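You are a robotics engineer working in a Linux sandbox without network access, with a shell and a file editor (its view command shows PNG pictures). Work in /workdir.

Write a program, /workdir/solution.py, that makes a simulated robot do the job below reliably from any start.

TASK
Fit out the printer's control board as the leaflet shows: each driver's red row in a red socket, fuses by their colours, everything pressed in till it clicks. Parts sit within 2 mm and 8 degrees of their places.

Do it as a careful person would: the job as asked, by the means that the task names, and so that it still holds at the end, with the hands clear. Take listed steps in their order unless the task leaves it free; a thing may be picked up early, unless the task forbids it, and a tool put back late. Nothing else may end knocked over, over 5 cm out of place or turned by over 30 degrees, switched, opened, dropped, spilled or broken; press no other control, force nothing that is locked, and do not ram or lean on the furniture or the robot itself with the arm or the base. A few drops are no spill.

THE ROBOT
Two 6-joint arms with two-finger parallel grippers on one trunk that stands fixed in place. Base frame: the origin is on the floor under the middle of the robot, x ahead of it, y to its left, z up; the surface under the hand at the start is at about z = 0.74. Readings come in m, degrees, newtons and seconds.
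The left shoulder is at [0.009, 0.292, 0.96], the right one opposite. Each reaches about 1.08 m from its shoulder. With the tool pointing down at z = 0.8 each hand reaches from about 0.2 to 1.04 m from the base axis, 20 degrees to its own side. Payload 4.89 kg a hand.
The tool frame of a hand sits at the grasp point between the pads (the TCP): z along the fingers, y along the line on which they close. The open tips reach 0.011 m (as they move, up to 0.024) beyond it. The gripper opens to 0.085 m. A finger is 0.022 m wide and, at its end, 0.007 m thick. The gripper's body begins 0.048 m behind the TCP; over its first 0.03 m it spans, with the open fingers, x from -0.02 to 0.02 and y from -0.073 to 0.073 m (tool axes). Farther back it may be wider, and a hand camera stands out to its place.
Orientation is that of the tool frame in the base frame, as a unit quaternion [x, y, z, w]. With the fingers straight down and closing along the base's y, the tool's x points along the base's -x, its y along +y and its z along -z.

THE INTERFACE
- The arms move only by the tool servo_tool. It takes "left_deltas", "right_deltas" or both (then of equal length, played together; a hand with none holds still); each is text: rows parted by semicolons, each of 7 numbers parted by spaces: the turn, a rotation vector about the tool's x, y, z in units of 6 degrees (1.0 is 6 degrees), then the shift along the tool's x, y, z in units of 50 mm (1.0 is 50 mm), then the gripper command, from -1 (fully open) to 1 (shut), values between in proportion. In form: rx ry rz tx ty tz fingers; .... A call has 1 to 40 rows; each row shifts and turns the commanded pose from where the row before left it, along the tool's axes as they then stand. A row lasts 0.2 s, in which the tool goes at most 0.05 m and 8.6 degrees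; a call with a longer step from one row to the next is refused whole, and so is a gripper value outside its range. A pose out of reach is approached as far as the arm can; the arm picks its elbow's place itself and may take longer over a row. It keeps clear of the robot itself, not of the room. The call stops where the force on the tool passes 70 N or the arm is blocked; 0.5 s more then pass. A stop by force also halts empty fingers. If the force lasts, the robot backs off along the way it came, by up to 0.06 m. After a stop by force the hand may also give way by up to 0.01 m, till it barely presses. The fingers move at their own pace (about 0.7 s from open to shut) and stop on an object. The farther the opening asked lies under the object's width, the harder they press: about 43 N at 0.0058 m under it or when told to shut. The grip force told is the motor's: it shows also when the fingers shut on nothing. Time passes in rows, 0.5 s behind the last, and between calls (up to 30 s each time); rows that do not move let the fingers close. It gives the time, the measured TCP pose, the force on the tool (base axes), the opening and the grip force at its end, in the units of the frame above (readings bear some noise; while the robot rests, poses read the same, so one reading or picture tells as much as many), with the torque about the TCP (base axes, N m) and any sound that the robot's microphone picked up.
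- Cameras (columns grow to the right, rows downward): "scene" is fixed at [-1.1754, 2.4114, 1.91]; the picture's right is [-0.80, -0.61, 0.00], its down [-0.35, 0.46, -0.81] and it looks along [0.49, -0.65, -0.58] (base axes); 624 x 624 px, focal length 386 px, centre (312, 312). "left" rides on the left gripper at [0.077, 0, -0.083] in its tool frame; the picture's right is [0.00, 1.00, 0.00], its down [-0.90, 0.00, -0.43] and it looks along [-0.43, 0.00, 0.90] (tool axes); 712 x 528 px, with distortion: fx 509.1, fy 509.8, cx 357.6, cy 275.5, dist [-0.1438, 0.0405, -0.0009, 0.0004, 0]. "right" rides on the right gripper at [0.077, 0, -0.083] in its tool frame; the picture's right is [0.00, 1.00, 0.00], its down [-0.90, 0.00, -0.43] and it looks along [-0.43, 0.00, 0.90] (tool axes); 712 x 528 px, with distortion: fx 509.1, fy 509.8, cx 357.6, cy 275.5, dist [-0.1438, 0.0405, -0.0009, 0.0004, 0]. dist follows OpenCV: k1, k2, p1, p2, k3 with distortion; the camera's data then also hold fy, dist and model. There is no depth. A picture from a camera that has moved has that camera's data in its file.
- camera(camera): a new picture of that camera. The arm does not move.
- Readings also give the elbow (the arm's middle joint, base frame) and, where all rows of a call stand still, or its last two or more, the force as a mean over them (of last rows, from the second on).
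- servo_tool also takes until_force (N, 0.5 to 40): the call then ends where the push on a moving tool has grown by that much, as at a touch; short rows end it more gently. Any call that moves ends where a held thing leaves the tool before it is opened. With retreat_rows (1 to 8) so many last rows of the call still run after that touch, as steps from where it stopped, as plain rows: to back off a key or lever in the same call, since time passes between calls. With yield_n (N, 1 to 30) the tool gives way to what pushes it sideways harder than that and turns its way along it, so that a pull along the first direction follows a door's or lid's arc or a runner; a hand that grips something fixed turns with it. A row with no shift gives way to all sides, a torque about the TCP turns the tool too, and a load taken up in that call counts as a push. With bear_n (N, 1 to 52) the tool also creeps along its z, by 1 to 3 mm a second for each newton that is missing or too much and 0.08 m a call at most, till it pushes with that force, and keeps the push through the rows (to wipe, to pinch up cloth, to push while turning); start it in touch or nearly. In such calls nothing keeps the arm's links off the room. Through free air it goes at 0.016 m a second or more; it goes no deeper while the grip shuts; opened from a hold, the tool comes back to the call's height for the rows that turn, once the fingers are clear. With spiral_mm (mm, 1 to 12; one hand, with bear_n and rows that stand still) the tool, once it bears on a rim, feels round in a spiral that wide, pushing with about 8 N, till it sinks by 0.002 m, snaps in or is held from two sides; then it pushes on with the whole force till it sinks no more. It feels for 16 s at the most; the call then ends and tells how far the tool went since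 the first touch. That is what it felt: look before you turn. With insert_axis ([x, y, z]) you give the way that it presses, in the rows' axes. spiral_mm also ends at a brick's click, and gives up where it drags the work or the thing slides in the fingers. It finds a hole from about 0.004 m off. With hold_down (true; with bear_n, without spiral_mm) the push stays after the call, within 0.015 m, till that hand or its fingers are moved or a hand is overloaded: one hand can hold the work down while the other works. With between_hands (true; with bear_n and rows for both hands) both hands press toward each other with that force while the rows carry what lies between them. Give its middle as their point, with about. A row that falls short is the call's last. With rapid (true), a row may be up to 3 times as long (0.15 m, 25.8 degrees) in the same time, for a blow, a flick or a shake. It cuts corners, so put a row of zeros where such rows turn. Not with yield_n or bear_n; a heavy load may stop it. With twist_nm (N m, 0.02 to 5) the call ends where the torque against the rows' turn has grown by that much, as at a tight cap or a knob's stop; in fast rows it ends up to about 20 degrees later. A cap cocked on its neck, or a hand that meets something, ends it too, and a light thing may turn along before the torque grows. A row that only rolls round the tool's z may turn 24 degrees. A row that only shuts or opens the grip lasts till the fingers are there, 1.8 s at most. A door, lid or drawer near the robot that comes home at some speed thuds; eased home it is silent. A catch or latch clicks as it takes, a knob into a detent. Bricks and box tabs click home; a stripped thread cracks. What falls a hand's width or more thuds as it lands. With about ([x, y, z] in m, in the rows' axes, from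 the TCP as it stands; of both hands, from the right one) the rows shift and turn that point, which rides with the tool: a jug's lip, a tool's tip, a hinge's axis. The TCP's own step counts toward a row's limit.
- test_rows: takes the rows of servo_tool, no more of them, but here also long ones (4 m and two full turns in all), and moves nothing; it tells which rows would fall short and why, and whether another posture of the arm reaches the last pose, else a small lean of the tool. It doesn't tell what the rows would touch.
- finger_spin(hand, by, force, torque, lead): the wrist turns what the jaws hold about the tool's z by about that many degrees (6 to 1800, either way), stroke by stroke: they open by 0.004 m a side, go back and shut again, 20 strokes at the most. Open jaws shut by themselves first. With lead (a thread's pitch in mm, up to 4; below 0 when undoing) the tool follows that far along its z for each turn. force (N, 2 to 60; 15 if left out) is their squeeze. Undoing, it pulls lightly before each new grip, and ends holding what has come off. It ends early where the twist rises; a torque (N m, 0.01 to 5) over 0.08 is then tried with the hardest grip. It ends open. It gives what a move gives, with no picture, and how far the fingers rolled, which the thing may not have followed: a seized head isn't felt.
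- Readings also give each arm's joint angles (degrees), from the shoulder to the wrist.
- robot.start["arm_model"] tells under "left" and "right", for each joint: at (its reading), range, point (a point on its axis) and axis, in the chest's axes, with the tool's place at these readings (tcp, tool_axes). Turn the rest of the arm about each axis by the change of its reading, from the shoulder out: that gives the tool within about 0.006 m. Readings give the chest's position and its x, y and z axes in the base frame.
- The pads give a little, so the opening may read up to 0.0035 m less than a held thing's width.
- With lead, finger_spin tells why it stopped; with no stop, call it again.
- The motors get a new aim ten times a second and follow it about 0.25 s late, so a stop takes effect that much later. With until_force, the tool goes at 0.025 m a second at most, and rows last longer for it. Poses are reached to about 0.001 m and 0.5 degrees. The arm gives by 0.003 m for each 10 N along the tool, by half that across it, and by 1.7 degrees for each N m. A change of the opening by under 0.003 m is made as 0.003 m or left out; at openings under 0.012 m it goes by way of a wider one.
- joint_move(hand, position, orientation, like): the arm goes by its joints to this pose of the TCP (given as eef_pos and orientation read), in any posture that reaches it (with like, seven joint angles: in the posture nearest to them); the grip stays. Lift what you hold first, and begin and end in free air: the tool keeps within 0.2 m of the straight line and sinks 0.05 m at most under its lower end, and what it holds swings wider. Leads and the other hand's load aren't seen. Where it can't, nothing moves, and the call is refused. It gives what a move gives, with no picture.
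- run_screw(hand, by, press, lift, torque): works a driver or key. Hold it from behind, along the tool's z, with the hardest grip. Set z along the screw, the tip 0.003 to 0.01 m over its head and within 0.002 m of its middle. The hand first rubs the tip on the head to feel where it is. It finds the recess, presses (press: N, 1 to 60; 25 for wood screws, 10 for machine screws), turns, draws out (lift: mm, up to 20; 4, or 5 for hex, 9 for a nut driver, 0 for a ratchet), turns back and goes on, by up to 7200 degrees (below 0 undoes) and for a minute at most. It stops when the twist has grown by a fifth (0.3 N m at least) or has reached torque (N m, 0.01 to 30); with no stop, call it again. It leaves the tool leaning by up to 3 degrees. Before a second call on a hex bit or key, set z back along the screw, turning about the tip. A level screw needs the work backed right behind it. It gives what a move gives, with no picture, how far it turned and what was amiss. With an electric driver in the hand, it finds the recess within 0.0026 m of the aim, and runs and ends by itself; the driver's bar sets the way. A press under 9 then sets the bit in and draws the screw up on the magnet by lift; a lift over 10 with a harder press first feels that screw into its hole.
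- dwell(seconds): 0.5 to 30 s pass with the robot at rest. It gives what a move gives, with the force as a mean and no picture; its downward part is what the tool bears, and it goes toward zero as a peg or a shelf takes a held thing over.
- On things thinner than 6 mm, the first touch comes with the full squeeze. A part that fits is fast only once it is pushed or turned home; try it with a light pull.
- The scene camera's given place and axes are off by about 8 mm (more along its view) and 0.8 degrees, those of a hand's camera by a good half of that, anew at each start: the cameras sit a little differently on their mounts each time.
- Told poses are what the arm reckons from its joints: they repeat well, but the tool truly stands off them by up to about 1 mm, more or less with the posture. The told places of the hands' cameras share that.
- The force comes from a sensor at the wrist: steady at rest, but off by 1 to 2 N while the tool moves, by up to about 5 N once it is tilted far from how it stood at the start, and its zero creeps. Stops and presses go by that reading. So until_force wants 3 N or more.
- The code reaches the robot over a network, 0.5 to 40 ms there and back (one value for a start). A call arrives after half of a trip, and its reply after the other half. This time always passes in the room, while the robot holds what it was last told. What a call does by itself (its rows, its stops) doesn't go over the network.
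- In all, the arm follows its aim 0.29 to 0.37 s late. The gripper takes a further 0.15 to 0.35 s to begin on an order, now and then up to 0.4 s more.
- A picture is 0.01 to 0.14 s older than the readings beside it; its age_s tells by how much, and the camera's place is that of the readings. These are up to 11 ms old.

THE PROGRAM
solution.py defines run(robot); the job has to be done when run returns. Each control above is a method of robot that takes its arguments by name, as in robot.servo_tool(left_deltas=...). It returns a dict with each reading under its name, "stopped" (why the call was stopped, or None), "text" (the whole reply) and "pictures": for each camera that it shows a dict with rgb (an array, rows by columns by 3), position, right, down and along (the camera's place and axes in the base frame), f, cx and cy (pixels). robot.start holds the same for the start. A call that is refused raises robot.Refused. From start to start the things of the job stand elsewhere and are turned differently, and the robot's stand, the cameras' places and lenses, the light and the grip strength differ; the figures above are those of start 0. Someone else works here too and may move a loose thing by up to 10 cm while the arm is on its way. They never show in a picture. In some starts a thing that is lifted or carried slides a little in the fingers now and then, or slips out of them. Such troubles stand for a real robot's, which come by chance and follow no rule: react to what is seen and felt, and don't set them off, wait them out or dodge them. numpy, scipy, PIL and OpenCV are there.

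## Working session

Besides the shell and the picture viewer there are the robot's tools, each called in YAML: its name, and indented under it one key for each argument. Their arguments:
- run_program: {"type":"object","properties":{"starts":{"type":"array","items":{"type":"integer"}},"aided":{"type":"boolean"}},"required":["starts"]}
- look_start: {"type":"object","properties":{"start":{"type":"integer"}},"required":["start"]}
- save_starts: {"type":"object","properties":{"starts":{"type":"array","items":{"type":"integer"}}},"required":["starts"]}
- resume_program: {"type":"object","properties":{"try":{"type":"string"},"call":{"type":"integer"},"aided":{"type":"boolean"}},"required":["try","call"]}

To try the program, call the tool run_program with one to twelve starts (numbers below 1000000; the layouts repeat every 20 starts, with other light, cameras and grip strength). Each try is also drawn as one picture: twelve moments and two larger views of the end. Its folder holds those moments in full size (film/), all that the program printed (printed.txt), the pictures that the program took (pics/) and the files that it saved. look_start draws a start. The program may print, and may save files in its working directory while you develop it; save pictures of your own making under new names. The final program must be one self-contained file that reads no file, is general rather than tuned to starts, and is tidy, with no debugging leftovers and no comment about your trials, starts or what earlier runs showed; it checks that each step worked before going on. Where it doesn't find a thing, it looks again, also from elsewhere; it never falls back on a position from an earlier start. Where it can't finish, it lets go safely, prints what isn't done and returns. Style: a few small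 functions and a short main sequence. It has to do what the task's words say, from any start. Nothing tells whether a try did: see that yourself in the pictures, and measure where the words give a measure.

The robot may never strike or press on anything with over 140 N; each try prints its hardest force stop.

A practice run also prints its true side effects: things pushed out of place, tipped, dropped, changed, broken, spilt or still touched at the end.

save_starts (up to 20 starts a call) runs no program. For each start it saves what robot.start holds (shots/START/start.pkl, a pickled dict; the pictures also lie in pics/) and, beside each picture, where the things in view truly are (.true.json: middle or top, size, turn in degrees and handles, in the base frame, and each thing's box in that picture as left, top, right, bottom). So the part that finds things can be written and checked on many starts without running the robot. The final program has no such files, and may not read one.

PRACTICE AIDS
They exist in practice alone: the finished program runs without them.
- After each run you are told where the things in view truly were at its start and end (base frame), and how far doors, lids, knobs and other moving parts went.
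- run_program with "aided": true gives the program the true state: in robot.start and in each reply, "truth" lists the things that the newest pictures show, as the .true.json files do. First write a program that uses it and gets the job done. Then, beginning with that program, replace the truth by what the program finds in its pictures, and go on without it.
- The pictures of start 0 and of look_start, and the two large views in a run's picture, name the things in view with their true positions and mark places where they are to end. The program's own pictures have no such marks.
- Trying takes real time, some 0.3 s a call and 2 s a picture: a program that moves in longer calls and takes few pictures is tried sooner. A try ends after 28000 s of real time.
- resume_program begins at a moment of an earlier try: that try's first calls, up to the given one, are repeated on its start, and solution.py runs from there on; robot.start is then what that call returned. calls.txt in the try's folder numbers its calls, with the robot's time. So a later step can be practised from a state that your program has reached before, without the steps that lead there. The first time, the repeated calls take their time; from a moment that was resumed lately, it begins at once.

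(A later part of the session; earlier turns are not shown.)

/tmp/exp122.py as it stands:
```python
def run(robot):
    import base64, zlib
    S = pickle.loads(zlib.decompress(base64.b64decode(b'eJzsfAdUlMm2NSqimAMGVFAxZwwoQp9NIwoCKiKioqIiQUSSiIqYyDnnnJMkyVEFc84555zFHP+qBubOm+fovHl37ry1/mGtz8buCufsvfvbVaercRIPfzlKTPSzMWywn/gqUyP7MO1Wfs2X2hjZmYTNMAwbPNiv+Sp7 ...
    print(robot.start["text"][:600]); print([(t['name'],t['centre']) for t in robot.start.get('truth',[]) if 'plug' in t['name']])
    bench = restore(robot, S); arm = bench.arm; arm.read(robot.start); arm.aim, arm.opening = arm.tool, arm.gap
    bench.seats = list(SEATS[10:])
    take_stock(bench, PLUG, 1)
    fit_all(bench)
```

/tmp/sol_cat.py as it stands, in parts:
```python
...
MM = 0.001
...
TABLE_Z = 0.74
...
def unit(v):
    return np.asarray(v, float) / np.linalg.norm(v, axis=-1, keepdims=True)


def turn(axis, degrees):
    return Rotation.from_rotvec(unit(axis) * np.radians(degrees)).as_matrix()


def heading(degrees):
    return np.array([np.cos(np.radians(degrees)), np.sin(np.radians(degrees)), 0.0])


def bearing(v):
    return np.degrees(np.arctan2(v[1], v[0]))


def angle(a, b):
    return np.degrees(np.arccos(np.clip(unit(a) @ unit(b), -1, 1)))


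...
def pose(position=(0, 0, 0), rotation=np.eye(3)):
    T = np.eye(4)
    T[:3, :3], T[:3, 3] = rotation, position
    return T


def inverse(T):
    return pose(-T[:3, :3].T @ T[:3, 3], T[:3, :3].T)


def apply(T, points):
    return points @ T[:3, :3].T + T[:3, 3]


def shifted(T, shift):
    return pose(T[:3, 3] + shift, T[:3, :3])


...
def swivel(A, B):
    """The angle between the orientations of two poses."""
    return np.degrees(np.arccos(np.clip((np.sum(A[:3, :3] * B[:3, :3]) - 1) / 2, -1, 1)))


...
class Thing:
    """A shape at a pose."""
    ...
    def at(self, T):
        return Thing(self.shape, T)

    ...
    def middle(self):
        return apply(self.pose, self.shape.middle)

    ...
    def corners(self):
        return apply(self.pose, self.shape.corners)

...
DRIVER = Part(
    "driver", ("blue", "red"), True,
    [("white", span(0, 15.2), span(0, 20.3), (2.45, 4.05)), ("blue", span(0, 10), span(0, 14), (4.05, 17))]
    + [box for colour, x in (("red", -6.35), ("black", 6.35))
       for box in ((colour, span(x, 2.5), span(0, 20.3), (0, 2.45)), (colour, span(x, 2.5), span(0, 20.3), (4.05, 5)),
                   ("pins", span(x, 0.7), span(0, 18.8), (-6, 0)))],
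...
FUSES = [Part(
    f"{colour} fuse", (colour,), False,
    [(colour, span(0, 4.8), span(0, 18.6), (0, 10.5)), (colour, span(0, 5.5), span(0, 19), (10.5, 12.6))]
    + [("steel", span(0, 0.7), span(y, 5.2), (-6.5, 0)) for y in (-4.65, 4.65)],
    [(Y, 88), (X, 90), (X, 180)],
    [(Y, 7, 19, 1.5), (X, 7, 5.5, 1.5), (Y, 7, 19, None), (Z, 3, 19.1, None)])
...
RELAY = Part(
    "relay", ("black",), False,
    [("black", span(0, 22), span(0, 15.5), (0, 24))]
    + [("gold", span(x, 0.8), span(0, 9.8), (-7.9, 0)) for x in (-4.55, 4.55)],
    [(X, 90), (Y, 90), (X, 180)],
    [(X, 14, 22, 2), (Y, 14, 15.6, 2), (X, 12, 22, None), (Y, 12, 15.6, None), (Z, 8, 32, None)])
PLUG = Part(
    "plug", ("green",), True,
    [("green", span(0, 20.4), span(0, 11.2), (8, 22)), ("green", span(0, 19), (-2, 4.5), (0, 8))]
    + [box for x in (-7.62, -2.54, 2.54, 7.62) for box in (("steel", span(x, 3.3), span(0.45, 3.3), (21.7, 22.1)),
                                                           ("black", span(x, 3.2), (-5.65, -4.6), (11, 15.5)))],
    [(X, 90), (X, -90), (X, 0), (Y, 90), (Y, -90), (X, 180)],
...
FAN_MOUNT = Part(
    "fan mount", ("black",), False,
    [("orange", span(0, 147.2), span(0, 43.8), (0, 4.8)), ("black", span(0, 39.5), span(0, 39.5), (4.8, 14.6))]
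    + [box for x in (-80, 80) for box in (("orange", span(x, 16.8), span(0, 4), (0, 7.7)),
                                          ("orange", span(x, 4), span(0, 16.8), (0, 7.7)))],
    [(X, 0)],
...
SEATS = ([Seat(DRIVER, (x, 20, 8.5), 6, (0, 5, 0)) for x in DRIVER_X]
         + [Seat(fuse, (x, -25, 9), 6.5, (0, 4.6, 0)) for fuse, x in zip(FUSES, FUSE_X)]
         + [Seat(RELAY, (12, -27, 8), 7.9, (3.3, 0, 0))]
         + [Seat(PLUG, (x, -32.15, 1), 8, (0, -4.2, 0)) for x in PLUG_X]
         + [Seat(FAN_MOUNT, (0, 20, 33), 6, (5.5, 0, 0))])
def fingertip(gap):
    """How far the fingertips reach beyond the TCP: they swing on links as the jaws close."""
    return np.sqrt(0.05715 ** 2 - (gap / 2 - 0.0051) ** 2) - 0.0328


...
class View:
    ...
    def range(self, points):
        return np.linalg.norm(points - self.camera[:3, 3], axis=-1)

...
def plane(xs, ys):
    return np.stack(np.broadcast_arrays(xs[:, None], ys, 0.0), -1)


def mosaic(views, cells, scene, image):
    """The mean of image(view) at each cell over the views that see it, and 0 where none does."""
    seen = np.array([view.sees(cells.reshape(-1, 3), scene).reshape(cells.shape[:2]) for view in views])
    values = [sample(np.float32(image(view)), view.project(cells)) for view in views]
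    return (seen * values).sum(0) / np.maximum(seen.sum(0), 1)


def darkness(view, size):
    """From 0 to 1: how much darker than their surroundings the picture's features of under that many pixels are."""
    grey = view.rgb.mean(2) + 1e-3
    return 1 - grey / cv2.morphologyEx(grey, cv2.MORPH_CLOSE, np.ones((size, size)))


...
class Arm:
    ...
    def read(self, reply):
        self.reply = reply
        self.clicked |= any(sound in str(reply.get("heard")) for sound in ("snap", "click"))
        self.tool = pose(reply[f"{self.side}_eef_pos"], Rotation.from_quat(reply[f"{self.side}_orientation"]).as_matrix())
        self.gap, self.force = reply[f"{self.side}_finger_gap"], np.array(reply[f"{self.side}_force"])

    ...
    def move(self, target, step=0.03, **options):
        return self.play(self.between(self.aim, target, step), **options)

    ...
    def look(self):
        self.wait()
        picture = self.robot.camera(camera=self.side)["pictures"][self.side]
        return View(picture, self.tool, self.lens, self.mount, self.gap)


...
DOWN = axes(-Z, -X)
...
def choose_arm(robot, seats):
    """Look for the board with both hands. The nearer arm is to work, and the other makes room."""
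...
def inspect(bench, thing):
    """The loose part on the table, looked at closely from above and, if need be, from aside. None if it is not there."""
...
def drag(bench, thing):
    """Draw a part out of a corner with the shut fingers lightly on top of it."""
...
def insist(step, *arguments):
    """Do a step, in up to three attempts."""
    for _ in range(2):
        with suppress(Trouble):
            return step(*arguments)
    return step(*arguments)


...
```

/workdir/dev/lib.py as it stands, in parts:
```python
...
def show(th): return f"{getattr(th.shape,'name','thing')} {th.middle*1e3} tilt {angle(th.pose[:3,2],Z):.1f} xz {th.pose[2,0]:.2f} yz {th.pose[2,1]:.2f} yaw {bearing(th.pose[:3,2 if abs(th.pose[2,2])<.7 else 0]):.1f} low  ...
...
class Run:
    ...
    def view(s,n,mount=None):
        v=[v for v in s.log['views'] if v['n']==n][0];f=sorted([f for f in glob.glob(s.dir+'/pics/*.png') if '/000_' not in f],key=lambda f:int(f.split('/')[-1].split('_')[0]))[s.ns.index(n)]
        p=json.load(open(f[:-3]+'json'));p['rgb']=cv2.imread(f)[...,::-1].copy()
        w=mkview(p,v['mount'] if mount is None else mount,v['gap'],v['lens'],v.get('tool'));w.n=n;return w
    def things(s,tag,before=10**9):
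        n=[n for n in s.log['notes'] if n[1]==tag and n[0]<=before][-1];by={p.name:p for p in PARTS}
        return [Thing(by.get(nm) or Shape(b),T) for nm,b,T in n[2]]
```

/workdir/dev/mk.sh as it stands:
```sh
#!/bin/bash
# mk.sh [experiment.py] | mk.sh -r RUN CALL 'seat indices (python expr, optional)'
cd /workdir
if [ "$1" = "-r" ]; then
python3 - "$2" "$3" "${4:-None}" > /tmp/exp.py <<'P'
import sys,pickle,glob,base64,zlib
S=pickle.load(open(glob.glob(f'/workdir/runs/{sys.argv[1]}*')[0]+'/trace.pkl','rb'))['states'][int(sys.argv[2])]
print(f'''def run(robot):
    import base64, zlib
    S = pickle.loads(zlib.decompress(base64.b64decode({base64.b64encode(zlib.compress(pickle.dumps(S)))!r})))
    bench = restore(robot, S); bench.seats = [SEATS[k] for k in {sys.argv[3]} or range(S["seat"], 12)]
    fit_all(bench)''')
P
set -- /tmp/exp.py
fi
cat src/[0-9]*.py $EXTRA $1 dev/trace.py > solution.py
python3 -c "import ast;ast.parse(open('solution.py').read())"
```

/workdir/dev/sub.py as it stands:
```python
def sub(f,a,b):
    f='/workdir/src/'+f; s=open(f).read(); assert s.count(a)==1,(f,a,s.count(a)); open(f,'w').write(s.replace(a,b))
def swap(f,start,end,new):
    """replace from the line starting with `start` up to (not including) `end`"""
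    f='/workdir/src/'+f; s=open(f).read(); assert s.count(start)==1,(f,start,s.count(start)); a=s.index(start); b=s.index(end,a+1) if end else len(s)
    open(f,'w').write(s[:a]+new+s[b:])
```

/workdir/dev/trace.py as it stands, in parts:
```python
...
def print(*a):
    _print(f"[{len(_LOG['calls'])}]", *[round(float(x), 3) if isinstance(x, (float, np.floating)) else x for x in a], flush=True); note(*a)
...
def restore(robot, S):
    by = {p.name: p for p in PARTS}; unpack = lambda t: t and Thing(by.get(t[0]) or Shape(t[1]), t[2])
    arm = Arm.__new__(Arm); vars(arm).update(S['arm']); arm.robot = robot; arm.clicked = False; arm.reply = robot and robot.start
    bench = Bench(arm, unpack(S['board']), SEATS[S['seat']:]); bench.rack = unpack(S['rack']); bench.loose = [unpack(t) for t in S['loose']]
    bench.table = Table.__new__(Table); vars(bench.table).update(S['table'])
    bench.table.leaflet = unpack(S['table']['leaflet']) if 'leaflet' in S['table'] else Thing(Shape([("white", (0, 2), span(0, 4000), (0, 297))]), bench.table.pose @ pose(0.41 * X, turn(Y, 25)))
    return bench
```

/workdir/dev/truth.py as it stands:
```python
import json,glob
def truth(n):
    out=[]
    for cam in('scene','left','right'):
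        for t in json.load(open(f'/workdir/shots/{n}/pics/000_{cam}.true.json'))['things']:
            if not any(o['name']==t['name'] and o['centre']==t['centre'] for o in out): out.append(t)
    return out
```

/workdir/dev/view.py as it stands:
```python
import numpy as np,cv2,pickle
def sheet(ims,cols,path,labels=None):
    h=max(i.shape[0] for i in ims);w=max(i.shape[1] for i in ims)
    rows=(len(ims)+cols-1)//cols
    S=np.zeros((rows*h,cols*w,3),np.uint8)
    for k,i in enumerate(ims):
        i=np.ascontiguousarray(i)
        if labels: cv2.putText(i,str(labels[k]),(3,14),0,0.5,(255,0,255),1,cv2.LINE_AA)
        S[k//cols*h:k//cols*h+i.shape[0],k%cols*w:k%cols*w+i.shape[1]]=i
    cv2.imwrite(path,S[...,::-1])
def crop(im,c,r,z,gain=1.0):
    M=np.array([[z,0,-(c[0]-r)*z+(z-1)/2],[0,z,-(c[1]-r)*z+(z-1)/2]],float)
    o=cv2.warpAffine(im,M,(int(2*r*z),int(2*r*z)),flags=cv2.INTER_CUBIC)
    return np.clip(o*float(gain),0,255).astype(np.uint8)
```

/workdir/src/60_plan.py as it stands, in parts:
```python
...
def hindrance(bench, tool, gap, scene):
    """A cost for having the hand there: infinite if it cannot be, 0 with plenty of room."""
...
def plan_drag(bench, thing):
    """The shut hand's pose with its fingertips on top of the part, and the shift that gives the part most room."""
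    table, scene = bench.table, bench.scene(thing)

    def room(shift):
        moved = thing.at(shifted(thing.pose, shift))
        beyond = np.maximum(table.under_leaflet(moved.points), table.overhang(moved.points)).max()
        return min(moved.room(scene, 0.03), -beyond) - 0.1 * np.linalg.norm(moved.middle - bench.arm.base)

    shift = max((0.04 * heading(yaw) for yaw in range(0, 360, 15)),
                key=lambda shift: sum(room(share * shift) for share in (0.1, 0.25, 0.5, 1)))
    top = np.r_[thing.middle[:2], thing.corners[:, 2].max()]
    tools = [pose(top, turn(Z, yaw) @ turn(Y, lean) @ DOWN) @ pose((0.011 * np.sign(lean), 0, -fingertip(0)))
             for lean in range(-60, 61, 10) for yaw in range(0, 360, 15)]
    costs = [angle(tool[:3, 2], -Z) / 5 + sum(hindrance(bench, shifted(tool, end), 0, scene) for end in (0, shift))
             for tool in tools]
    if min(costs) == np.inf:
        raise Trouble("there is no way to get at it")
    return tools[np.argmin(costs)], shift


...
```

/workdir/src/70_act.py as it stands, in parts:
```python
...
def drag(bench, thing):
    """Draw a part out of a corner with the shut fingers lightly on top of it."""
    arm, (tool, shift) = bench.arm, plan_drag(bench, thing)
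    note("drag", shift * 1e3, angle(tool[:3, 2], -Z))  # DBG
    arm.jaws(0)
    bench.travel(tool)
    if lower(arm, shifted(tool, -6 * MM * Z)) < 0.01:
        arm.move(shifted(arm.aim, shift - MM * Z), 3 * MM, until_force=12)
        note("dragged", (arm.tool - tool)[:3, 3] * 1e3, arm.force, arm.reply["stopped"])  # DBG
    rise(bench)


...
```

```bash
cd /workdir && python3 - <<'E'
exec(open('dev/sub.py').read())
swap('60_plan.py','''    top = np.r_[thing.middle[:2], thing.corners[:, 2].max()]
    tools = [pose(top''','''    if min(costs) == np.inf:''','''    top, outward = np.r_[thing.middle[:2], thing.corners[:, 2].max()], unit(shift) * thing.shape.size.max() / 2
    options = []
    for share, lean, yaw in product((0, 0.4, 0.8), range(-60, 61, 10), range(0, 360, 15)):
        tool = pose(top + share * outward, turn(Z, yaw) @ turn(Y, lean) @ DOWN)
        tool = tool @ pose((0.011 * np.sign(lean), 0, -fingertip(0)))
        hindered = sum(hindrance(bench, shifted(tool, end), 0, scene) for end in (0, shift))
        options.append((10 * share + abs(lean) / 5 + hindered, tool))
    cost, tool = min(options, key=lambda option: option[0])
''')
sub('60_plan.py','if min(costs) == np.inf:','if cost == np.inf:')
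sub('60_plan.py','return tools[np.argmin(costs)], shift','return tool, shift')
E
grep -n "inspect\|leaflet\|checkpoint" runs/051_start122/notes.txt | cut -c1-200 | head -20
cat > /tmp/a.py <<'E'
exec(open('/workdir/dev/lib.py').read())
exec(open('/workdir/dev/trace.py').read().split('def restore')[1].join(['def restore','']))
R=Run('051_start122')
for n,S in list(R.log['states'].items())[1:5]:
    bench=restore(None,S)
    ins=[x for x in R.log['notes'] if x[1]=='inspect' and x[0]>n and x[2]][0]
    plug=Thing(PLUG,ins[2][0][2]); bench.loose=[plug]+[t for t in bench.loose if t.shape is not PLUG]
    print(n,show(plug),apply(inverse(bench.table.leaflet.pose),plug.middle)*1e3)
    t=time.time()
    try:
        tool,shift=plan_drag(bench,plug); print(round(time.time()-t,1),shift*1e3, angle(tool[:3,2],-Z), bearing(tool[:3,2]), (apply(tool,fingertip(0)*Z)-plug.middle)*1e3)
    except Trouble as e: print(e)
E
python3 /tmp/a.py
```

```text
22:[28] leaflet 17.267 [1003.65 -370.52] 2.679
26:[28] == checkpoint plug
33:[69] leaflet 17.899 [1000.86 -351.51] 2.613
41:[78] == checkpoint plug
43:[84] inspect 1.013 plug [1008.1  -135.37  745.63] tilt 90.0 xz -0.00 yz 1.00 yaw 27.6 low 0.0 [-1.26  1.37 -0.01]
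48:[116] leaflet 16.444 [1001.9  -366.23] 2.606
54:[127] == checkpoint plug
56:[133] inspect 1.088 plug [1008.01 -135.23  745.63] tilt 90.0 xz 0.00 yz 1.00 yaw 28.1 low 0.0 [-0.27  0.36  0.06]
61:[161] leaflet 16.54 [1000.23 -350.19] 2.614
69:[170] == checkpoint plug
71:[176] inspect 0.997 plug [1008.14 -135.4   745.63] tilt 90.0 xz -0.00 yz 1.00 yaw 27.6 low 0.0 [-2.2   1.65  0.01]
76:[208] leaflet 16.956 [1001.12 -359.47] 2.62
83:[217] == checkpoint plug
85:[223] inspect 1.075 plug [1008.14 -135.59  745.64] tilt 90.0 xz -0.00 yz 1.00 yaw 28.7 low 0.0 [-0.09 -0.13  0.07]
90:[255] leaflet 16.549 [ 999.72 -350.33] 2.599
97:[266] == checkpoint plug
99:[272] inspect 1.052 plug [1008.18 -135.33  745.64] tilt 90.0 xz 0.00 yz 1.00 yaw 28.1 low 0.0 [-1.98  2.86 -0.05]
104:[300] leaflet 16.512 [1000.17 -350.27] 2.609
112:[309] == checkpoint plug
114:[315] inspect 1.028 plug [1008.31 -135.62  745.63] tilt 90.0 xz 0.00 yz 1.00 yaw 28.2 low 0.0 [-0.53  0.43  0.01]
78 plug [1008.1  -135.37  745.63] tilt 90.0 xz -0.00 yz 1.00 yaw 27.6 low 0.0 [ 13.11 215.59  12.32]
there is no way to get at it
127 plug [1008.01 -135.23  745.63] tilt 90.0 xz 0.00 yz 1.00 yaw 28.1 low 0.0 [ 12.67 230.48  12.12]
0.7 [-10.35  38.64   0.  ] 29.999999999999993 0.0 [ 8.38  4.27 11.13]
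170 plug [1008.14 -135.4   745.63] tilt 90.0 xz -0.00 yz 1.00 yaw 27.6 low 0.0 [ 13.66 214.21  12.58]
there is no way to get at it
217 plug [1008.14 -135.59  745.64] tilt 90.0 xz -0.00 yz 1.00 yaw 28.7 low 0.0 [ 13.25 223.32  12.4 ]
there is no way to get at it
```

```bash
cd /workdir && cat > /tmp/a.py <<'E'
exec(open('/workdir/dev/lib.py').read())
import os
rows=[]
done=set()
for d in sorted(glob.glob('runs/04[0246]*'))[::-1]:
    if not os.path.exists(d+'/trace.pkl'): continue
    s=int(d.split('start')[1].split('_')[0])
    if s%20 in done: continue
    R=Run(os.path.basename(d)); sc=[n for n in R.log['notes'] if n[1]=='scene']
    if not sc: continue
    tr={x['name']:x for c in R.calls[:sc[0][0]] for x in c[2].get('truth',[])}
    if 'control board leaflet' not in tr: continue
    done.add(s%20); n=sc[0][0]; x=tr['control board leaflet']; things=R.things('scene',n)
    views=[R.view(m) for m in [m for m in R.ns if m<=n][-6:]]
    back=heading(x['yaw']+90); foot=np.r_[x['centre'][:2],TABLE_Z]-0.0965*back
    cells=apply(pose(foot,turn(Z,x['yaw']+90)),plane(np.arange(-0.02,0.03,0.001),np.arange(-0.25,0.25,0.001)))
    dark=mosaic(views,cells,[things[0]],lambda view: np.minimum(10*darkness(view,9),1))
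    im=np.uint8(dark*255); im[:3,[40,460]]=255; im[20,:5]=255
    rows.append(im); print(s,x['size'],end='; ')
    if len(rows)==9: break
cv2.imwrite('v/leafline.png',cv2.resize(np.vstack(rows),None,fx=2.4,fy=2.4))
E
python3 /tmp/a.py
```

```text
94 [0.42, 0.193, 0.265]; 105 [0.42, 0.193, 0.265]; 103 [0.42, 0.193, 0.265]; 101 [0.42, 0.193, 0.265]; 72 [0.42, 0.193, 0.265]; 71 [0.42, 0.193, 0.265]; 70 [0.42, 0.193, 0.265]; 55 [0.42, 0.193, 0.265]; 36 [0.42, 0.193, 0.265]; 
```

View /workdir/v/leafline.png

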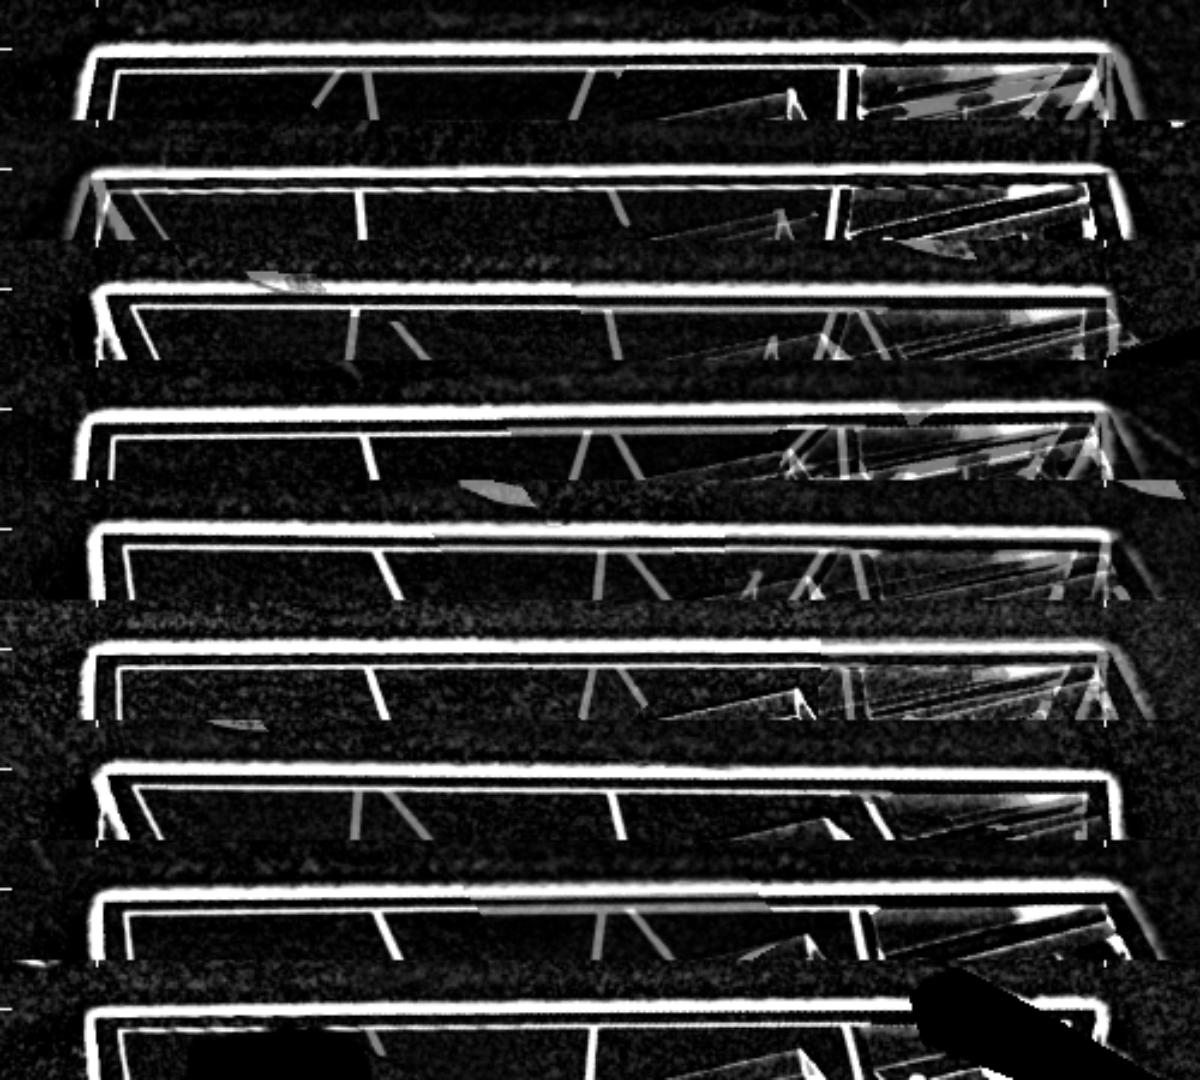

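```bash
cd /workdir && python3 - <<'E'
exec(open('dev/sub.py').read())
sub('60_plan.py','''    top, outward = np.r_[thing.middle[:2], thing.corners[:, 2].max()], unit(shift) * thing.shape.size.max() / 2
    options = []
    for share, lean, yaw in product((0, 0.4, 0.8), range(-60, 61, 10), range(0, 360, 15)):
        tool = pose(top + share * outward, turn(Z, yaw) @ turn(Y, lean) @ DOWN)
''','''    front, options = max(thing.corners, key=shift.dot), []
    for share, lean, yaw in product((0, 0.5, 1), range(-60, 61, 10), range(0, 360, 15)):
        x, y, _ = (1 - share) * thing.middle + share * front
        tool = pose((x, y, thing.corners[:, 2].max()), turn(Z, yaw) @ turn(Y, lean) @ DOWN)
''')
E
cat > /tmp/a.py <<'E'
exec(open('/workdir/dev/lib.py').read())
exec(open('/workdir/dev/trace.py').read().split('def restore')[1].join(['def restore','']))
R=Run('051_start122')
for n,S in list(R.log['states'].items())[1:8]:
    bench=restore(None,S)
    ins=[x for x in R.log['notes'] if x[1]=='inspect' and x[0]>n and x[2]][0]
    plug=Thing(PLUG,ins[2][0][2]); bench.loose=[plug]+[t for t in bench.loose if t.shape is not PLUG]
    print(n,apply(inverse(bench.table.leaflet.pose),plug.middle)*1e3,end=' ')
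    t=time.time()
    try:
        tool,shift=plan_drag(bench,plug); print(round(time.time()-t,1),shift*1e3, angle(tool[:3,2],-Z), bearing(tool[:3,2]), (apply(tool,fingertip(0)*Z)-plug.middle)*1e3)
    except Trouble as e: print(e)
E
python3 /tmp/a.py
```

```text
78 [ 13.11 215.59  12.32] there is no way to get at it
127 [ 12.67 230.48  12.12] 0.5 [-10.35  38.64   0.  ] 29.999999999999993 -14.999999999999998 [11.63  4.61 11.13]
170 [ 13.66 214.21  12.58] there is no way to get at it
217 [ 13.25 223.32  12.4 ] 0.5 [-10.35  38.64   0.  ] 39.99999999999999 0.0 [13.14 14.21 12.71]
266 [ 14.1  214.39  12.8 ] there is no way to get at it
309 [ 13.85 214.06  12.67] there is no way to get at it
356 [ 13.48 227.67  12.51] 0.6 [-10.35  38.64   0.  ] 39.99999999999999 0.0 [10.83  7.09 12.72]
```

```bash
cd /workdir && dev/mk.sh /tmp/exp122.py && sed -i 's/print(robot.start\["text"\]\[:600\]); //' solution.py
```

```text
(no output)
```

resume_program:
  try: "049_start122"
  call: 715
  aided: true

```text
start 122: the program ran to its end; ended at 1851 s after 148 calls; force stops 0; side effects: none; picture: runs/052_start122/film.png
truly, at the start (base frame, m): control unit middle [0.832, -0.26, 0.786], turned -90.0 degrees; stepper driver middle [0.733, -0.242, 0.747], turned 122.0 degrees; stepper driver middle [0.67, -0.104, 0.747], turned 142.0 degrees; stepper driver middle [0.737, -0.165, 0.747], turned 76.0 degrees; stepper driver middle [0.707, -0.023, 0.751], turned -27.0 degrees; stepper driver middle [0.918, -0.125, 0.747], turned -161.0 degrees; red fuse middle [0.845, -0.526, 0.742], turned -109.0 degrees; blue fuse middle [0.694, -0.37, 0.742], turned -70.0 degrees; yellow fuse middle [0.759, -0.491, 0.742], turned 128.0 degrees; relay middle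 [0.934, -0.22, 0.748], turned 20.0 degrees; terminal plug middle [0.94, -0.361, 0.746], turned -29.0 degrees; terminal plug middle [0.778, -0.613, 0.746], turned -130.0 degrees; fan mount middle [0.67, -0.24, 0.747], turned -83.0 degrees; fuse rack middle [0.802, -0.42, 0.745], turned -90.0 degrees; red tape gun middle [0.816, 0.109, 0.769], turned 10.0 degrees
truly, at the end (base frame, m): control unit middle [0.832, -0.26, 0.786], turned -90.0 degrees; red fuse middle [0.807, -0.186, 0.805], turned -90.0 degrees; blue fuse middle [0.807, -0.212, 0.805], turned -90.0 degrees; yellow fuse middle [0.807, -0.238, 0.805], turned -90.0 degrees; relay middle [0.805, -0.272, 0.81], turned -90.0 degrees; terminal plug middle [0.8, -0.332, 0.805], turned -90.0 degrees; terminal plug middle [0.8, -0.302, 0.805], turned -90.0 degrees; fan mount middle [0.852, -0.26, 0.833], turned 90.0 degrees; fuse rack middle [0.802, -0.42, 0.745], turned -90.0 degrees; red tape gun middle [0.816, 0.109, 0.769], turned 10.0 degrees; control board leaflet middle [1.098, -0.353, 0.873], turned -87.0 degrees; shipping carton left bottom flap middle [0.7, 0.525, 0.748], turned to 0.0 degrees (shut 90.0, open 0.0)
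truly, parts that move: shipping carton right bottom flap turns from 90 (shut) to 0 (open) degrees: -0 at the start, -0 to -0 on the way, -0 at the end; shipping carton back bottom flap turns from 90 (shut) to 0 (open) degrees: 0 at the start, 0 to 0 on the way, 0 at the end; shipping carton back wall turns from 90 (shut) to 0 (open) degrees: 178 at the start, 178 to 178 on the way, 178 at the end; shipping carton left bottom flap turns from 90 (shut) to 0 (open) degrees: 0 at the start, 0 to 0 on the way, 0 at the end; shipping carton right wall turns from 90 (shut) to 0 (open) degrees: 2 at the start, 2 to 2 on the way, 2 at the end; shipping carton back top flap turns from 90 (shut) to 0 (open) degrees: 0 at the start, 0 to 0 on the way, 0 at the end
[0] [('terminal plug', [0.708, -0.079, 0.762])]
[148] cpu 66.926
```

```bash
cd /workdir && grep -n "inspect\|leaflet\|drag\|plan\|lower\|part " runs/052_start122/notes.txt | cut -c1-200 | head -20; head -5 runs/052_start122/calls.txt; sed -n 712,720p runs/052_start122/calls.txt; sed -n 712,720p runs/051_start122/calls.txt
```

```text
5:[28] leaflet 17.616 [1001.66 -354.6 ] 2.673
6:[28] part 1.168 fan mount [ 670.9  -240.62  748.91] tilt 0.5 xz -0.01 yz -0.01 yaw -82.6 low 1.0
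7:[28] part 1.024 plug [710.57 -54.87 750.34] tilt 89.4 xz -1.00 yz 0.01 yaw 85.5 low 0.0
15:[43] inspect 1.027 plug [709.73 -54.93 750.21] tilt 90.1 xz -1.00 yz -0.00 yaw 87.1 low 0.0 [-0.84 -0.06 -0.12]
16:[43] plan 8.799 11.2 27.053 63.0 plug [669.27 -71.97 751.05] tilt 0.0 xz 0.00 yz 0.00 yaw -0.3 low 0.0
17:[46] lower [ 0.44 -0.08  0.5 ] [-1.3 -0.5  1.4] None
20:[52] lower [ 0.33 -1.06  2.4 ] [ 0.1 -1.7 -0.1] stopped in row 12 (right hand): the force on the tool changed by as much as was 
23:[61] inspect 1.091 plug [670.15 -72.48 751.08] tilt 0.2 xz 0.00 yz 0.00 yaw -0.6 low 0.0 [ 0.88 -0.51  0.03]
24:[61] plan 0.448 11.2 0.073 0.002 plug [ 800.08 -332.43  806.17] tilt 0.1 xz 0.00 yz -0.00 yaw -89.8 low 55.1
25:[63] lower [-0.51 -0.82 -0.39] [-0.9 -0.7  0.3] None
29:[71] lower [ 0.95 -0.4  -0.58] [-0.4 -1.1  0.3] None
32:[75] lower [ 0.3 -0.4  7.4] [-0.8 -0.7  1. ] stopped in row 7 (right hand): the force on the tool changed by as much as was a
41:[85] lower [ 0.3 -1.   7.2] [-1.2 -1.2  0.3] stopped in row 7 (right hand): the force on the tool changed by as much as was a
52:[108] inspect 1.106 fan mount [ 670.29 -240.78  747.51] tilt 0.1 xz -0.00 yz -0.00 yaw -82.7 low 0.0 [-0.61 -0.16 -1.4 ]
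53:[108] plan 0.726 40.0 0.086 0.017 fan mount [ 852.02 -260.24  834.58] tilt 0.1 xz -0.00 yz 0.00 yaw 90.2 low 87.2
54:[110] lower [ 0.28 -0.59  0.8 ] [-0.5 -1.2 -1.1] None
58:[118] lower [ 0.54 -0.46 -0.05] [-1.7 -0.6 -0.1] None
62:[123] lower [ 0.6 -0.8  9. ] [-1.2 -1.   0.9] stopped in row 6 (right hand): the force on the tool changed by as much as was a
67:[129] lower [ 1.  -0.   1.5] [-0.1  2.1  2.6] None
1 1.9 s servo_tool
2 3.0 s dwell
3 3.0 s camera
4 10.6 s servo_tool
5 15.3 s servo_tool
712 1527.7 s dwell
713 1529.0 s servo_tool
714 1530.7 s servo_tool
715 1539.5 s servo_tool
716 1542.2 s servo_tool
717 1546.8 s servo_tool
718 1547.8 s dwell
719 1547.9 s camera
720 1557.8 s servo_tool
712 1527.7 s dwell
713 1529.0 s servo_tool
714 1530.7 s servo_tool
715 1536.2 s servo_tool
716 1538.5 s servo_tool
717 1542.7 s servo_tool
718 1543.8 s dwell
719 1543.8 s camera
720 1553.7 s servo_tool
```

resume_program:
  try: "049_start122"
  call: 719
  aided: true

```text
start 122: the program ran to its end; ended at 1901 s after 155 calls; force stops 0; side effects: none; picture: runs/053_start122/film.png
truly, at the start (base frame, m): control unit middle [0.832, -0.26, 0.786], turned -90.0 degrees; stepper driver middle [0.733, -0.242, 0.747], turned 122.0 degrees; stepper driver middle [0.67, -0.104, 0.747], turned 142.0 degrees; stepper driver middle [0.737, -0.165, 0.747], turned 76.0 degrees; stepper driver middle [0.707, -0.023, 0.751], turned -27.0 degrees; stepper driver middle [0.918, -0.125, 0.747], turned -161.0 degrees; red fuse middle [0.845, -0.526, 0.742], turned -109.0 degrees; blue fuse middle [0.694, -0.37, 0.742], turned -70.0 degrees; yellow fuse middle [0.759, -0.491, 0.742], turned 128.0 degrees; relay middle [0.934, -0.22, 0.748], turned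 20.0 degrees; terminal plug middle [0.94, -0.361, 0.746], turned -29.0 degrees; terminal plug middle [0.778, -0.613, 0.746], turned -130.0 degrees; fan mount middle [0.67, -0.24, 0.747], turned -83.0 degrees; fuse rack middle [0.802, -0.42, 0.745], turned -90.0 degrees; red tape gun middle [0.816, 0.109, 0.769], turned 10.0 degrees
truly, at the end (base frame, m): control unit middle [0.832, -0.26, 0.786], turned -90.0 degrees; red fuse middle [0.807, -0.186, 0.805], turned -90.0 degrees; blue fuse middle [0.807, -0.212, 0.805], turned -90.0 degrees; yellow fuse middle [0.807, -0.238, 0.805], turned -90.0 degrees; relay middle [0.805, -0.272, 0.81], turned -90.0 degrees; terminal plug middle [0.8, -0.332, 0.805], turned -90.0 degrees; terminal plug middle [0.8, -0.302, 0.805], turned -90.0 degrees; fan mount middle [0.852, -0.26, 0.833], turned 90.0 degrees; fuse rack middle [0.802, -0.42, 0.745], turned -90.0 degrees; red tape gun middle [0.816, 0.109, 0.769], turned 10.0 degrees; control board leaflet middle [1.098, -0.353, 0.873], turned -87.0 degrees; shipping carton left bottom flap middle [0.7, 0.525, 0.748], turned to 0.0 degrees (shut 90.0, open 0.0)
truly, parts that move: shipping carton right bottom flap turns from 90 (shut) to 0 (open) degrees: -0 at the start, -0 to -0 on the way, -0 at the end; shipping carton back bottom flap turns from 90 (shut) to 0 (open) degrees: 0 at the start, 0 to 0 on the way, 0 at the end; shipping carton back wall turns from 90 (shut) to 0 (open) degrees: 178 at the start, 178 to 178 on the way, 178 at the end; shipping carton left bottom flap turns from 90 (shut) to 0 (open) degrees: 0 at the start, 0 to 0 on the way, 0 at the end; shipping carton right wall turns from 90 (shut) to 0 (open) degrees: 2 at the start, 2 to 2 on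 the way, 2 at the end; shipping carton back top flap turns from 90 (shut) to 0 (open) degrees: 0 at the start, 0 to 0 on the way, 0 at the end; shipping carton front bottom flap turns from 90 (shut) to 0 (open) degrees: 0 at the start, 0 to 0 on the way, 0 at the end
[0] [('terminal plug', [0.8, -0.302, 0.805])]
[155] cpu 61.931
```

```bash
cd /workdir; grep -n "inspect\|leaflet\|drag\|plan\|part " runs/053_start122/notes.txt | cut -c1-200 | head -8;  sed -n 713,720p runs/053_start122/calls.txt
```

```text
5:[28] leaflet 17.263 [1001.82 -354.48] 2.682
6:[28] part 1.239 plug [657.78  36.54 745.73] tilt 90.3 xz 0.00 yz 1.00 yaw -117.7 low 0.1
7:[28] part 1.175 fan mount [ 671.37 -240.22  749.02] tilt 0.5 xz -0.01 yz -0.01 yaw -82.7 low 1.2
15:[45] inspect 1.18 plug [657.97  35.28 745.63] tilt 90.1 xz -0.00 yz 1.00 yaw -117.8 low 0.0 [ 0.19 -1.26 -0.1 ]
16:[45] plan 9.017 20.4 63.087 27.0 plug [669.39 -71.86 751.05] tilt 0.0 xz 0.00 yz 0.00 yaw 89.7 low 0.0
23:[64] inspect 1.044 plug [669.37 -71.37 751.07] tilt 0.1 xz -0.00 yz -0.00 yaw 89.7 low 0.0 [-0.02  0.5   0.02]
24:[64] plan 0.447 11.2 0.164 0.031 plug [ 800.06 -332.37  806.23] tilt 0.1 xz 0.00 yz -0.00 yaw -89.8 low 55.2
51:[110] inspect 1.025 fan mount [ 670.36 -240.72  747.37] tilt 0.1 xz 0.00 yz -0.00 yaw 97.3 low 0.0 [-1.01 -0.5  -1.65]
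713 1529.0 s servo_tool
714 1530.7 s servo_tool
715 1539.5 s servo_tool
716 1541.8 s servo_tool
717 1546.0 s servo_tool
718 1547.0 s dwell
719 1547.0 s camera
720 1548.8 s servo_tool
```

```bash
cd /workdir && cat > /tmp/expdrag.py <<'E'
_hind = hindrance
def run(robot):
    global hindrance
    bench = choose_arm(robot, list(SEATS))
    for step in (find_table, calibrate, survey):
        insist(step, bench)
    picks = []
    for part in (DRIVER, DRIVER, FUSES[0], RELAY, PLUG, FAN_MOUNT):
        picks += [t for t in bench.loose if t.shape is part and t not in picks][:1]
    for thing in picks:
        for least in (0, 35):
            try:
                thing = inspect(bench, thing)
                if not thing: print("lost"); break
                hindrance = lambda b, tool, gap, scene: _hind(b, tool, gap, scene) + 100 * (angle(tool[:3, 2], -Z) < least)
                tool, shift = plan_drag(bench, thing)
                drag(bench, thing)
                tr = min((t for t in bench.arm.look() and bench.arm.reply.get('truth', []) or [] if 'unit' not in t['name']), key=lambda t: np.linalg.norm(t['centre'] - thing.middle), default=None)
                bench.loose.remove(thing)
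                moved = thing.at(shifted(thing.pose, shift / 2)); bench.loose.append(moved)
                after = inspect(bench, moved)
                print(thing.shape.name, round(angle(tool[:3, 2], -Z)), shift * 1e3, after and (after.middle - thing.middle) * 1e3, after and round(swivel(after.pose, thing.pose)))
                if not after: break
                thing = after
            except Trouble as e:
                print(thing.shape.name, e); break
E
dev/mk.sh /tmp/expdrag.py
```

```text
(no output)
```

run_program:
  starts: [3]
  aided: true

```text
start 3: the program ran to its end; ended at 638 s after 281 calls; force stops 0; side effects: none; picture: runs/054_start3/film.png
truly, at the start (base frame, m): control unit middle [0.836, -0.156, 0.786], turned -81.0 degrees; stepper driver middle [0.736, 0.0, 0.747], turned 63.0 degrees; stepper driver middle [0.657, 0.013, 0.747], turned -158.0 degrees; stepper driver middle [0.926, 0.012, 0.747], turned 93.0 degrees; stepper driver middle [0.729, 0.047, 0.747], turned -67.0 degrees; stepper driver middle [0.793, -0.002, 0.751], turned 83.0 degrees; red fuse middle [0.903, -0.345, 0.742], turned 77.0 degrees; blue fuse middle [0.725, -0.384, 0.742], turned -133.0 degrees; yellow fuse middle [0.894, -0.43, 0.742], turned 131.0 degrees; relay middle [0.686, -0.475, 0.748], turned -178.0 degrees; terminal plug middle [0.77, -0.491, 0.746], turned -164.0 degrees; fan mount middle [0.655, -0.134, 0.747], turned -101.0 degrees; red tape gun middle [0.816, 0.209, 0.769], turned 10.0 degrees; fuse rack middle [0.802, -0.32, 0.745], turned -90.0 degrees; shipping carton right bottom flap middle [0.7, 0.415, 0.744], turned to -0.0 degrees (shut 90.0, open 0.0)
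truly, at the end (base frame, m): control unit middle [0.836, -0.156, 0.786], turned -81.0 degrees; stepper driver middle [0.735, 0.002, 0.747], turned 69.0 degrees; stepper driver middle [0.657, 0.012, 0.747], turned -158.0 degrees; stepper driver middle [0.926, 0.012, 0.747], turned 93.0 degrees; stepper driver middle [0.729, 0.047, 0.747], turned -67.0 degrees; stepper driver middle [0.793, -0.002, 0.751], turned 83.0 degrees; red fuse middle [0.913, -0.383, 0.742], turned 77.0 degrees; blue fuse middle [0.725, -0.384, 0.742], turned -133.0 degrees; yellow fuse middle [0.894, -0.43, 0.742], turned 131.0 degrees; fan mount middle [0.673, -0.175, 0.747], turned -101.0 degrees; fuse rack middle [0.802, -0.32, 0.745], turned -90.0 degrees; red tape gun middle [0.816, 0.209, 0.769], turned 10.0 degrees; control board leaflet middle [1.112, -0.096, 0.873], turned -93.0 degrees; shipping carton left bottom flap middle [0.7, 0.625, 0.748], turned to 0.0 degrees (shut 90.0, open 0.0); shipping carton front bottom flap middle [0.696, 0.595, 0.742], turned to 0.0 degrees (shut 90.0, open 0.0)
truly, parts that move: shipping carton right bottom flap turns from 90 (shut) to 0 (open) degrees: -0 at the start, -0 to -0 on the way, -0 at the end; shipping carton left bottom flap turns from 90 (shut) to 0 (open) degrees: 0 at the start, 0 to 0 on the way, 0 at the end; shipping carton front bottom flap turns from 90 (shut) to 0 (open) degrees: 0 at the start, 0 to 0 on the way, 0 at the end; shipping carton back bottom flap turns from 90 (shut) to 0 (open) degrees: 0 at the start, 0 to 0 on the way, 0 at the end; shipping carton back wall turns from 90 (shut) to 0 (open) degrees: 178 at the start, 178 to 178 on the way, 178 at the end; shipping carton back top flap turns from 90 (shut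) to 0 (open) degrees: 0 at the start, 0 to 0 on the way, 0 at the end; shipping carton right wall turns from 90 (shut) to 0 (open) degrees: 2 at the start, 2 to 2 on the way, 2 at the end; shipping carton right top flap turns from 90 (shut) to 0 (open) degrees: -0 at the start, -0 to -0 on the way, -0 at the end
[61] driver 0 [-10.35 -38.64   0.  ] [ 1.14 -0.74  0.02] 0
[81] driver 40 [-10.35 -38.64   0.  ] [-2.02  3.19  0.01] 6
[101] driver 0 [-20.   -34.64   0.  ] [ 0.58 -1.79 -0.01] 0
[121] driver 40 [-20.   -34.64   0.  ] [-0.19 -0.19  0.01] 0
[141] red fuse 0 [ 38.64 -10.35   0.  ] [ 37.59 -10.5   -0.01] 0
[161] red fuse 40 [-28.28 -28.28   0.  ] [-28.36 -27.72  -0.  ] 0
[181] relay 0 [-40.   0.   0.] [-29.55  -0.57  -0.01] 0
[201] relay 40 [-10.35  38.64   0.  ] [-8.84 31.59 -0.01] 0
[221] plug 0 [-40.   0.   0.] [-40.45   0.57   0.02] 0
[241] plug 40 [-40.   0.   0.] [-35.66  -0.13  -0.01] 0
[261] fan mount 0 [ 38.64 -10.35   0.  ] [27.67 -7.72  0.16] 0
[281] fan mount 40 [-10.35 -38.64   0.  ] [ -9.27 -33.51  -0.  ] 0
[281] cpu 158.339
```

```bash
cd /workdir && grep -n "drag\|lower\|inspect" runs/054_start3/notes.txt | cut -c1-170 | head -30
```

```text
34:[47] inspect 1.057 driver [735.77  -0.33 747.33] tilt 102.2 xz 0.98 yz -0.00 yaw 63.5 low 0.0 [-0.37 -0.1   0.08]
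35:[47] drag [-10.35 -38.64   0.  ] 0.0
36:[51] lower [-0.57  0.93  5.47] [ 0.6 -0.3  1.6] stopped in row 25 (right hand): the force on the tool changed by as much as was 
37:[52] dragged [-10.37 -37.97  -1.33] [-0.5  0.2  0.4] None
39:[61] inspect 1.028 driver [736.91  -1.07 747.35] tilt 101.9 xz 0.98 yz -0.00 yaw 63.3 low 0.0 [ 6.31 18.58  0.02]
42:[67] inspect 1.012 driver [737.22  -0.92 747.34] tilt 102.2 xz 0.98 yz -0.00 yaw 63.3 low 0.0 [ 0.32  0.15 -0.01]
43:[67] drag [-10.35 -38.64   0.  ] 40.0
44:[71] lower [-0.84  1.12  5.03] [ 3.1 -0.5  1.4] stopped in row 25 (right hand): the force on the tool changed by as much as was 
45:[72] dragged [-10.74 -37.98  -1.97] [3.3 0.5 0.1] None
47:[81] inspect 0.997 driver [735.21   2.28 747.34] tilt 102.0 xz 0.98 yz -0.00 yaw 69.4 low 0.0 [ 3.16 22.51  0.01]
50:[87] inspect 1.168 driver [656.95  13.68 747.35] tilt 101.9 xz 0.98 yz 0.00 yaw -157.9 low 0.0 [-0.17  0.78  0.09]
51:[87] drag [-20.   -34.64   0.  ] 0.0
52:[91] lower [0.65 1.52 5.39] [-0.2  1.1  0.9] stopped in row 26 (right hand): the force on the tool changed by as much as was 
53:[92] dragged [-19.65 -33.58  -1.11] [0.8 0.5 0.7] None
55:[101] inspect 1.146 driver [657.53  11.88 747.34] tilt 101.9 xz 0.98 yz -0.00 yaw -158.0 low 0.0 [10.58 15.53 -0.01]
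58:[107] inspect 1.128 driver [657.28  12.33 747.34] tilt 102.1 xz 0.98 yz 0.00 yaw -158.3 low 0.0 [-0.25  0.44 -0.  ]
59:[107] drag [-20.   -34.64   0.  ] 40.0
60:[111] lower [0.79 0.97 5.25] [ 2.8 -0.8  1.6] stopped in row 26 (right hand): the force on the tool changed by as much as was 
61:[112] dragged [-18.91 -33.33  -1.95] [ 3.  -0.7 -0.2] None
63:[121] inspect 1.126 driver [657.09  12.13 747.35] tilt 101.8 xz 0.98 yz 0.00 yaw -158.1 low 0.0 [ 9.81 17.13  0.01]
66:[127] inspect 1.129 red fuse [ 903.83 -344.55  742.52] tilt 88.0 xz -1.00 yz -0.00 yaw -103.4 low 0.0 [-0.21 -0.63  0.22]
67:[127] drag [ 38.64 -10.35   0.  ] 0.0
68:[131] lower [0.97 0.75 5.36] [-0.6 -0.1  1.2] stopped in row 28 (right hand): the force on the tool changed by as much as was 
69:[132] dragged [38.67 -9.55 -0.74] [0.1 0.1 2.9] None
71:[141] inspect 1.196 red fuse [ 941.42 -355.05  742.51] tilt 88.1 xz -1.00 yz 0.00 yaw -103.1 low 0.0 [18.27 -5.32 -0.01]
74:[147] inspect 1.141 red fuse [ 941.38 -354.73  742.5 ] tilt 88.1 xz -1.00 yz -0.00 yaw -103.3 low 0.0 [-0.05  0.32 -0.  ]
75:[147] drag [-28.28 -28.28   0.  ] 40.0
76:[151] lower [0.3  0.03 5.28] [ 3.4 -0.2  1. ] stopped in row 28 (right hand): the force on the tool changed by as much as was 
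77:[152] dragged [-28.1  -28.27  -0.82] [2.9 0.3 2.5] None
79:[161] inspect 1.224 red fuse [ 913.02 -382.46  742.5 ] tilt 88.1 xz -1.00 yz -0.00 yaw -102.9 low 0.0 [-14.22 -13.58  -0.  ]
```

```bash
cd /workdir && python3 - <<'E'
exec(open('dev/sub.py').read())
sub('70_act.py','''        arm.move(shifted(arm.aim, shift - MM * Z), 3 * MM, until_force=12)
''','''        arm.move(shifted(arm.aim, shift), 2 * MM, bear_n=5, insert_axis=(-arm.aim[2, :3]).tolist())
''')
E
cat > /tmp/body.py <<'E'
_hind = hindrance
def run(robot):
    global hindrance
    bench = choose_arm(robot, list(SEATS))
    for step in (find_table, calibrate, survey):
        insist(step, bench)
    picks = [t for t in bench.loose if t.shape is DRIVER][:4] + [t for t in bench.loose if t.shape is RELAY]
    for thing in picks:
        thing = inspect(bench, thing)
        for least in (0, 35):
            try:
                hindrance = lambda b, tool, gap, scene: _hind(b, tool, gap, scene) + 100 * (angle(tool[:3, 2], -Z) < least)
                tool, shift = plan_drag(bench, thing)
                drag(bench, thing)
                bench.loose.remove(thing)
                moved = thing.at(shifted(thing.pose, shift / 2)); bench.loose.append(moved)
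                after = inspect(bench, moved)
                print(thing.shape.name, round(angle(tool[:3, 2], -Z)), shift * 1e3, 'in part', shift @ thing.pose[:3, :3] / 0.04, after and (after.middle - thing.middle) * 1e3, after and round(swivel(after.pose, thing.pose)))
                if not after: break
                thing = after
            except Trouble as e:
                print(thing.shape.name, e); break
E
dev/mk.sh /tmp/body.py
```

```text
(no output)
```

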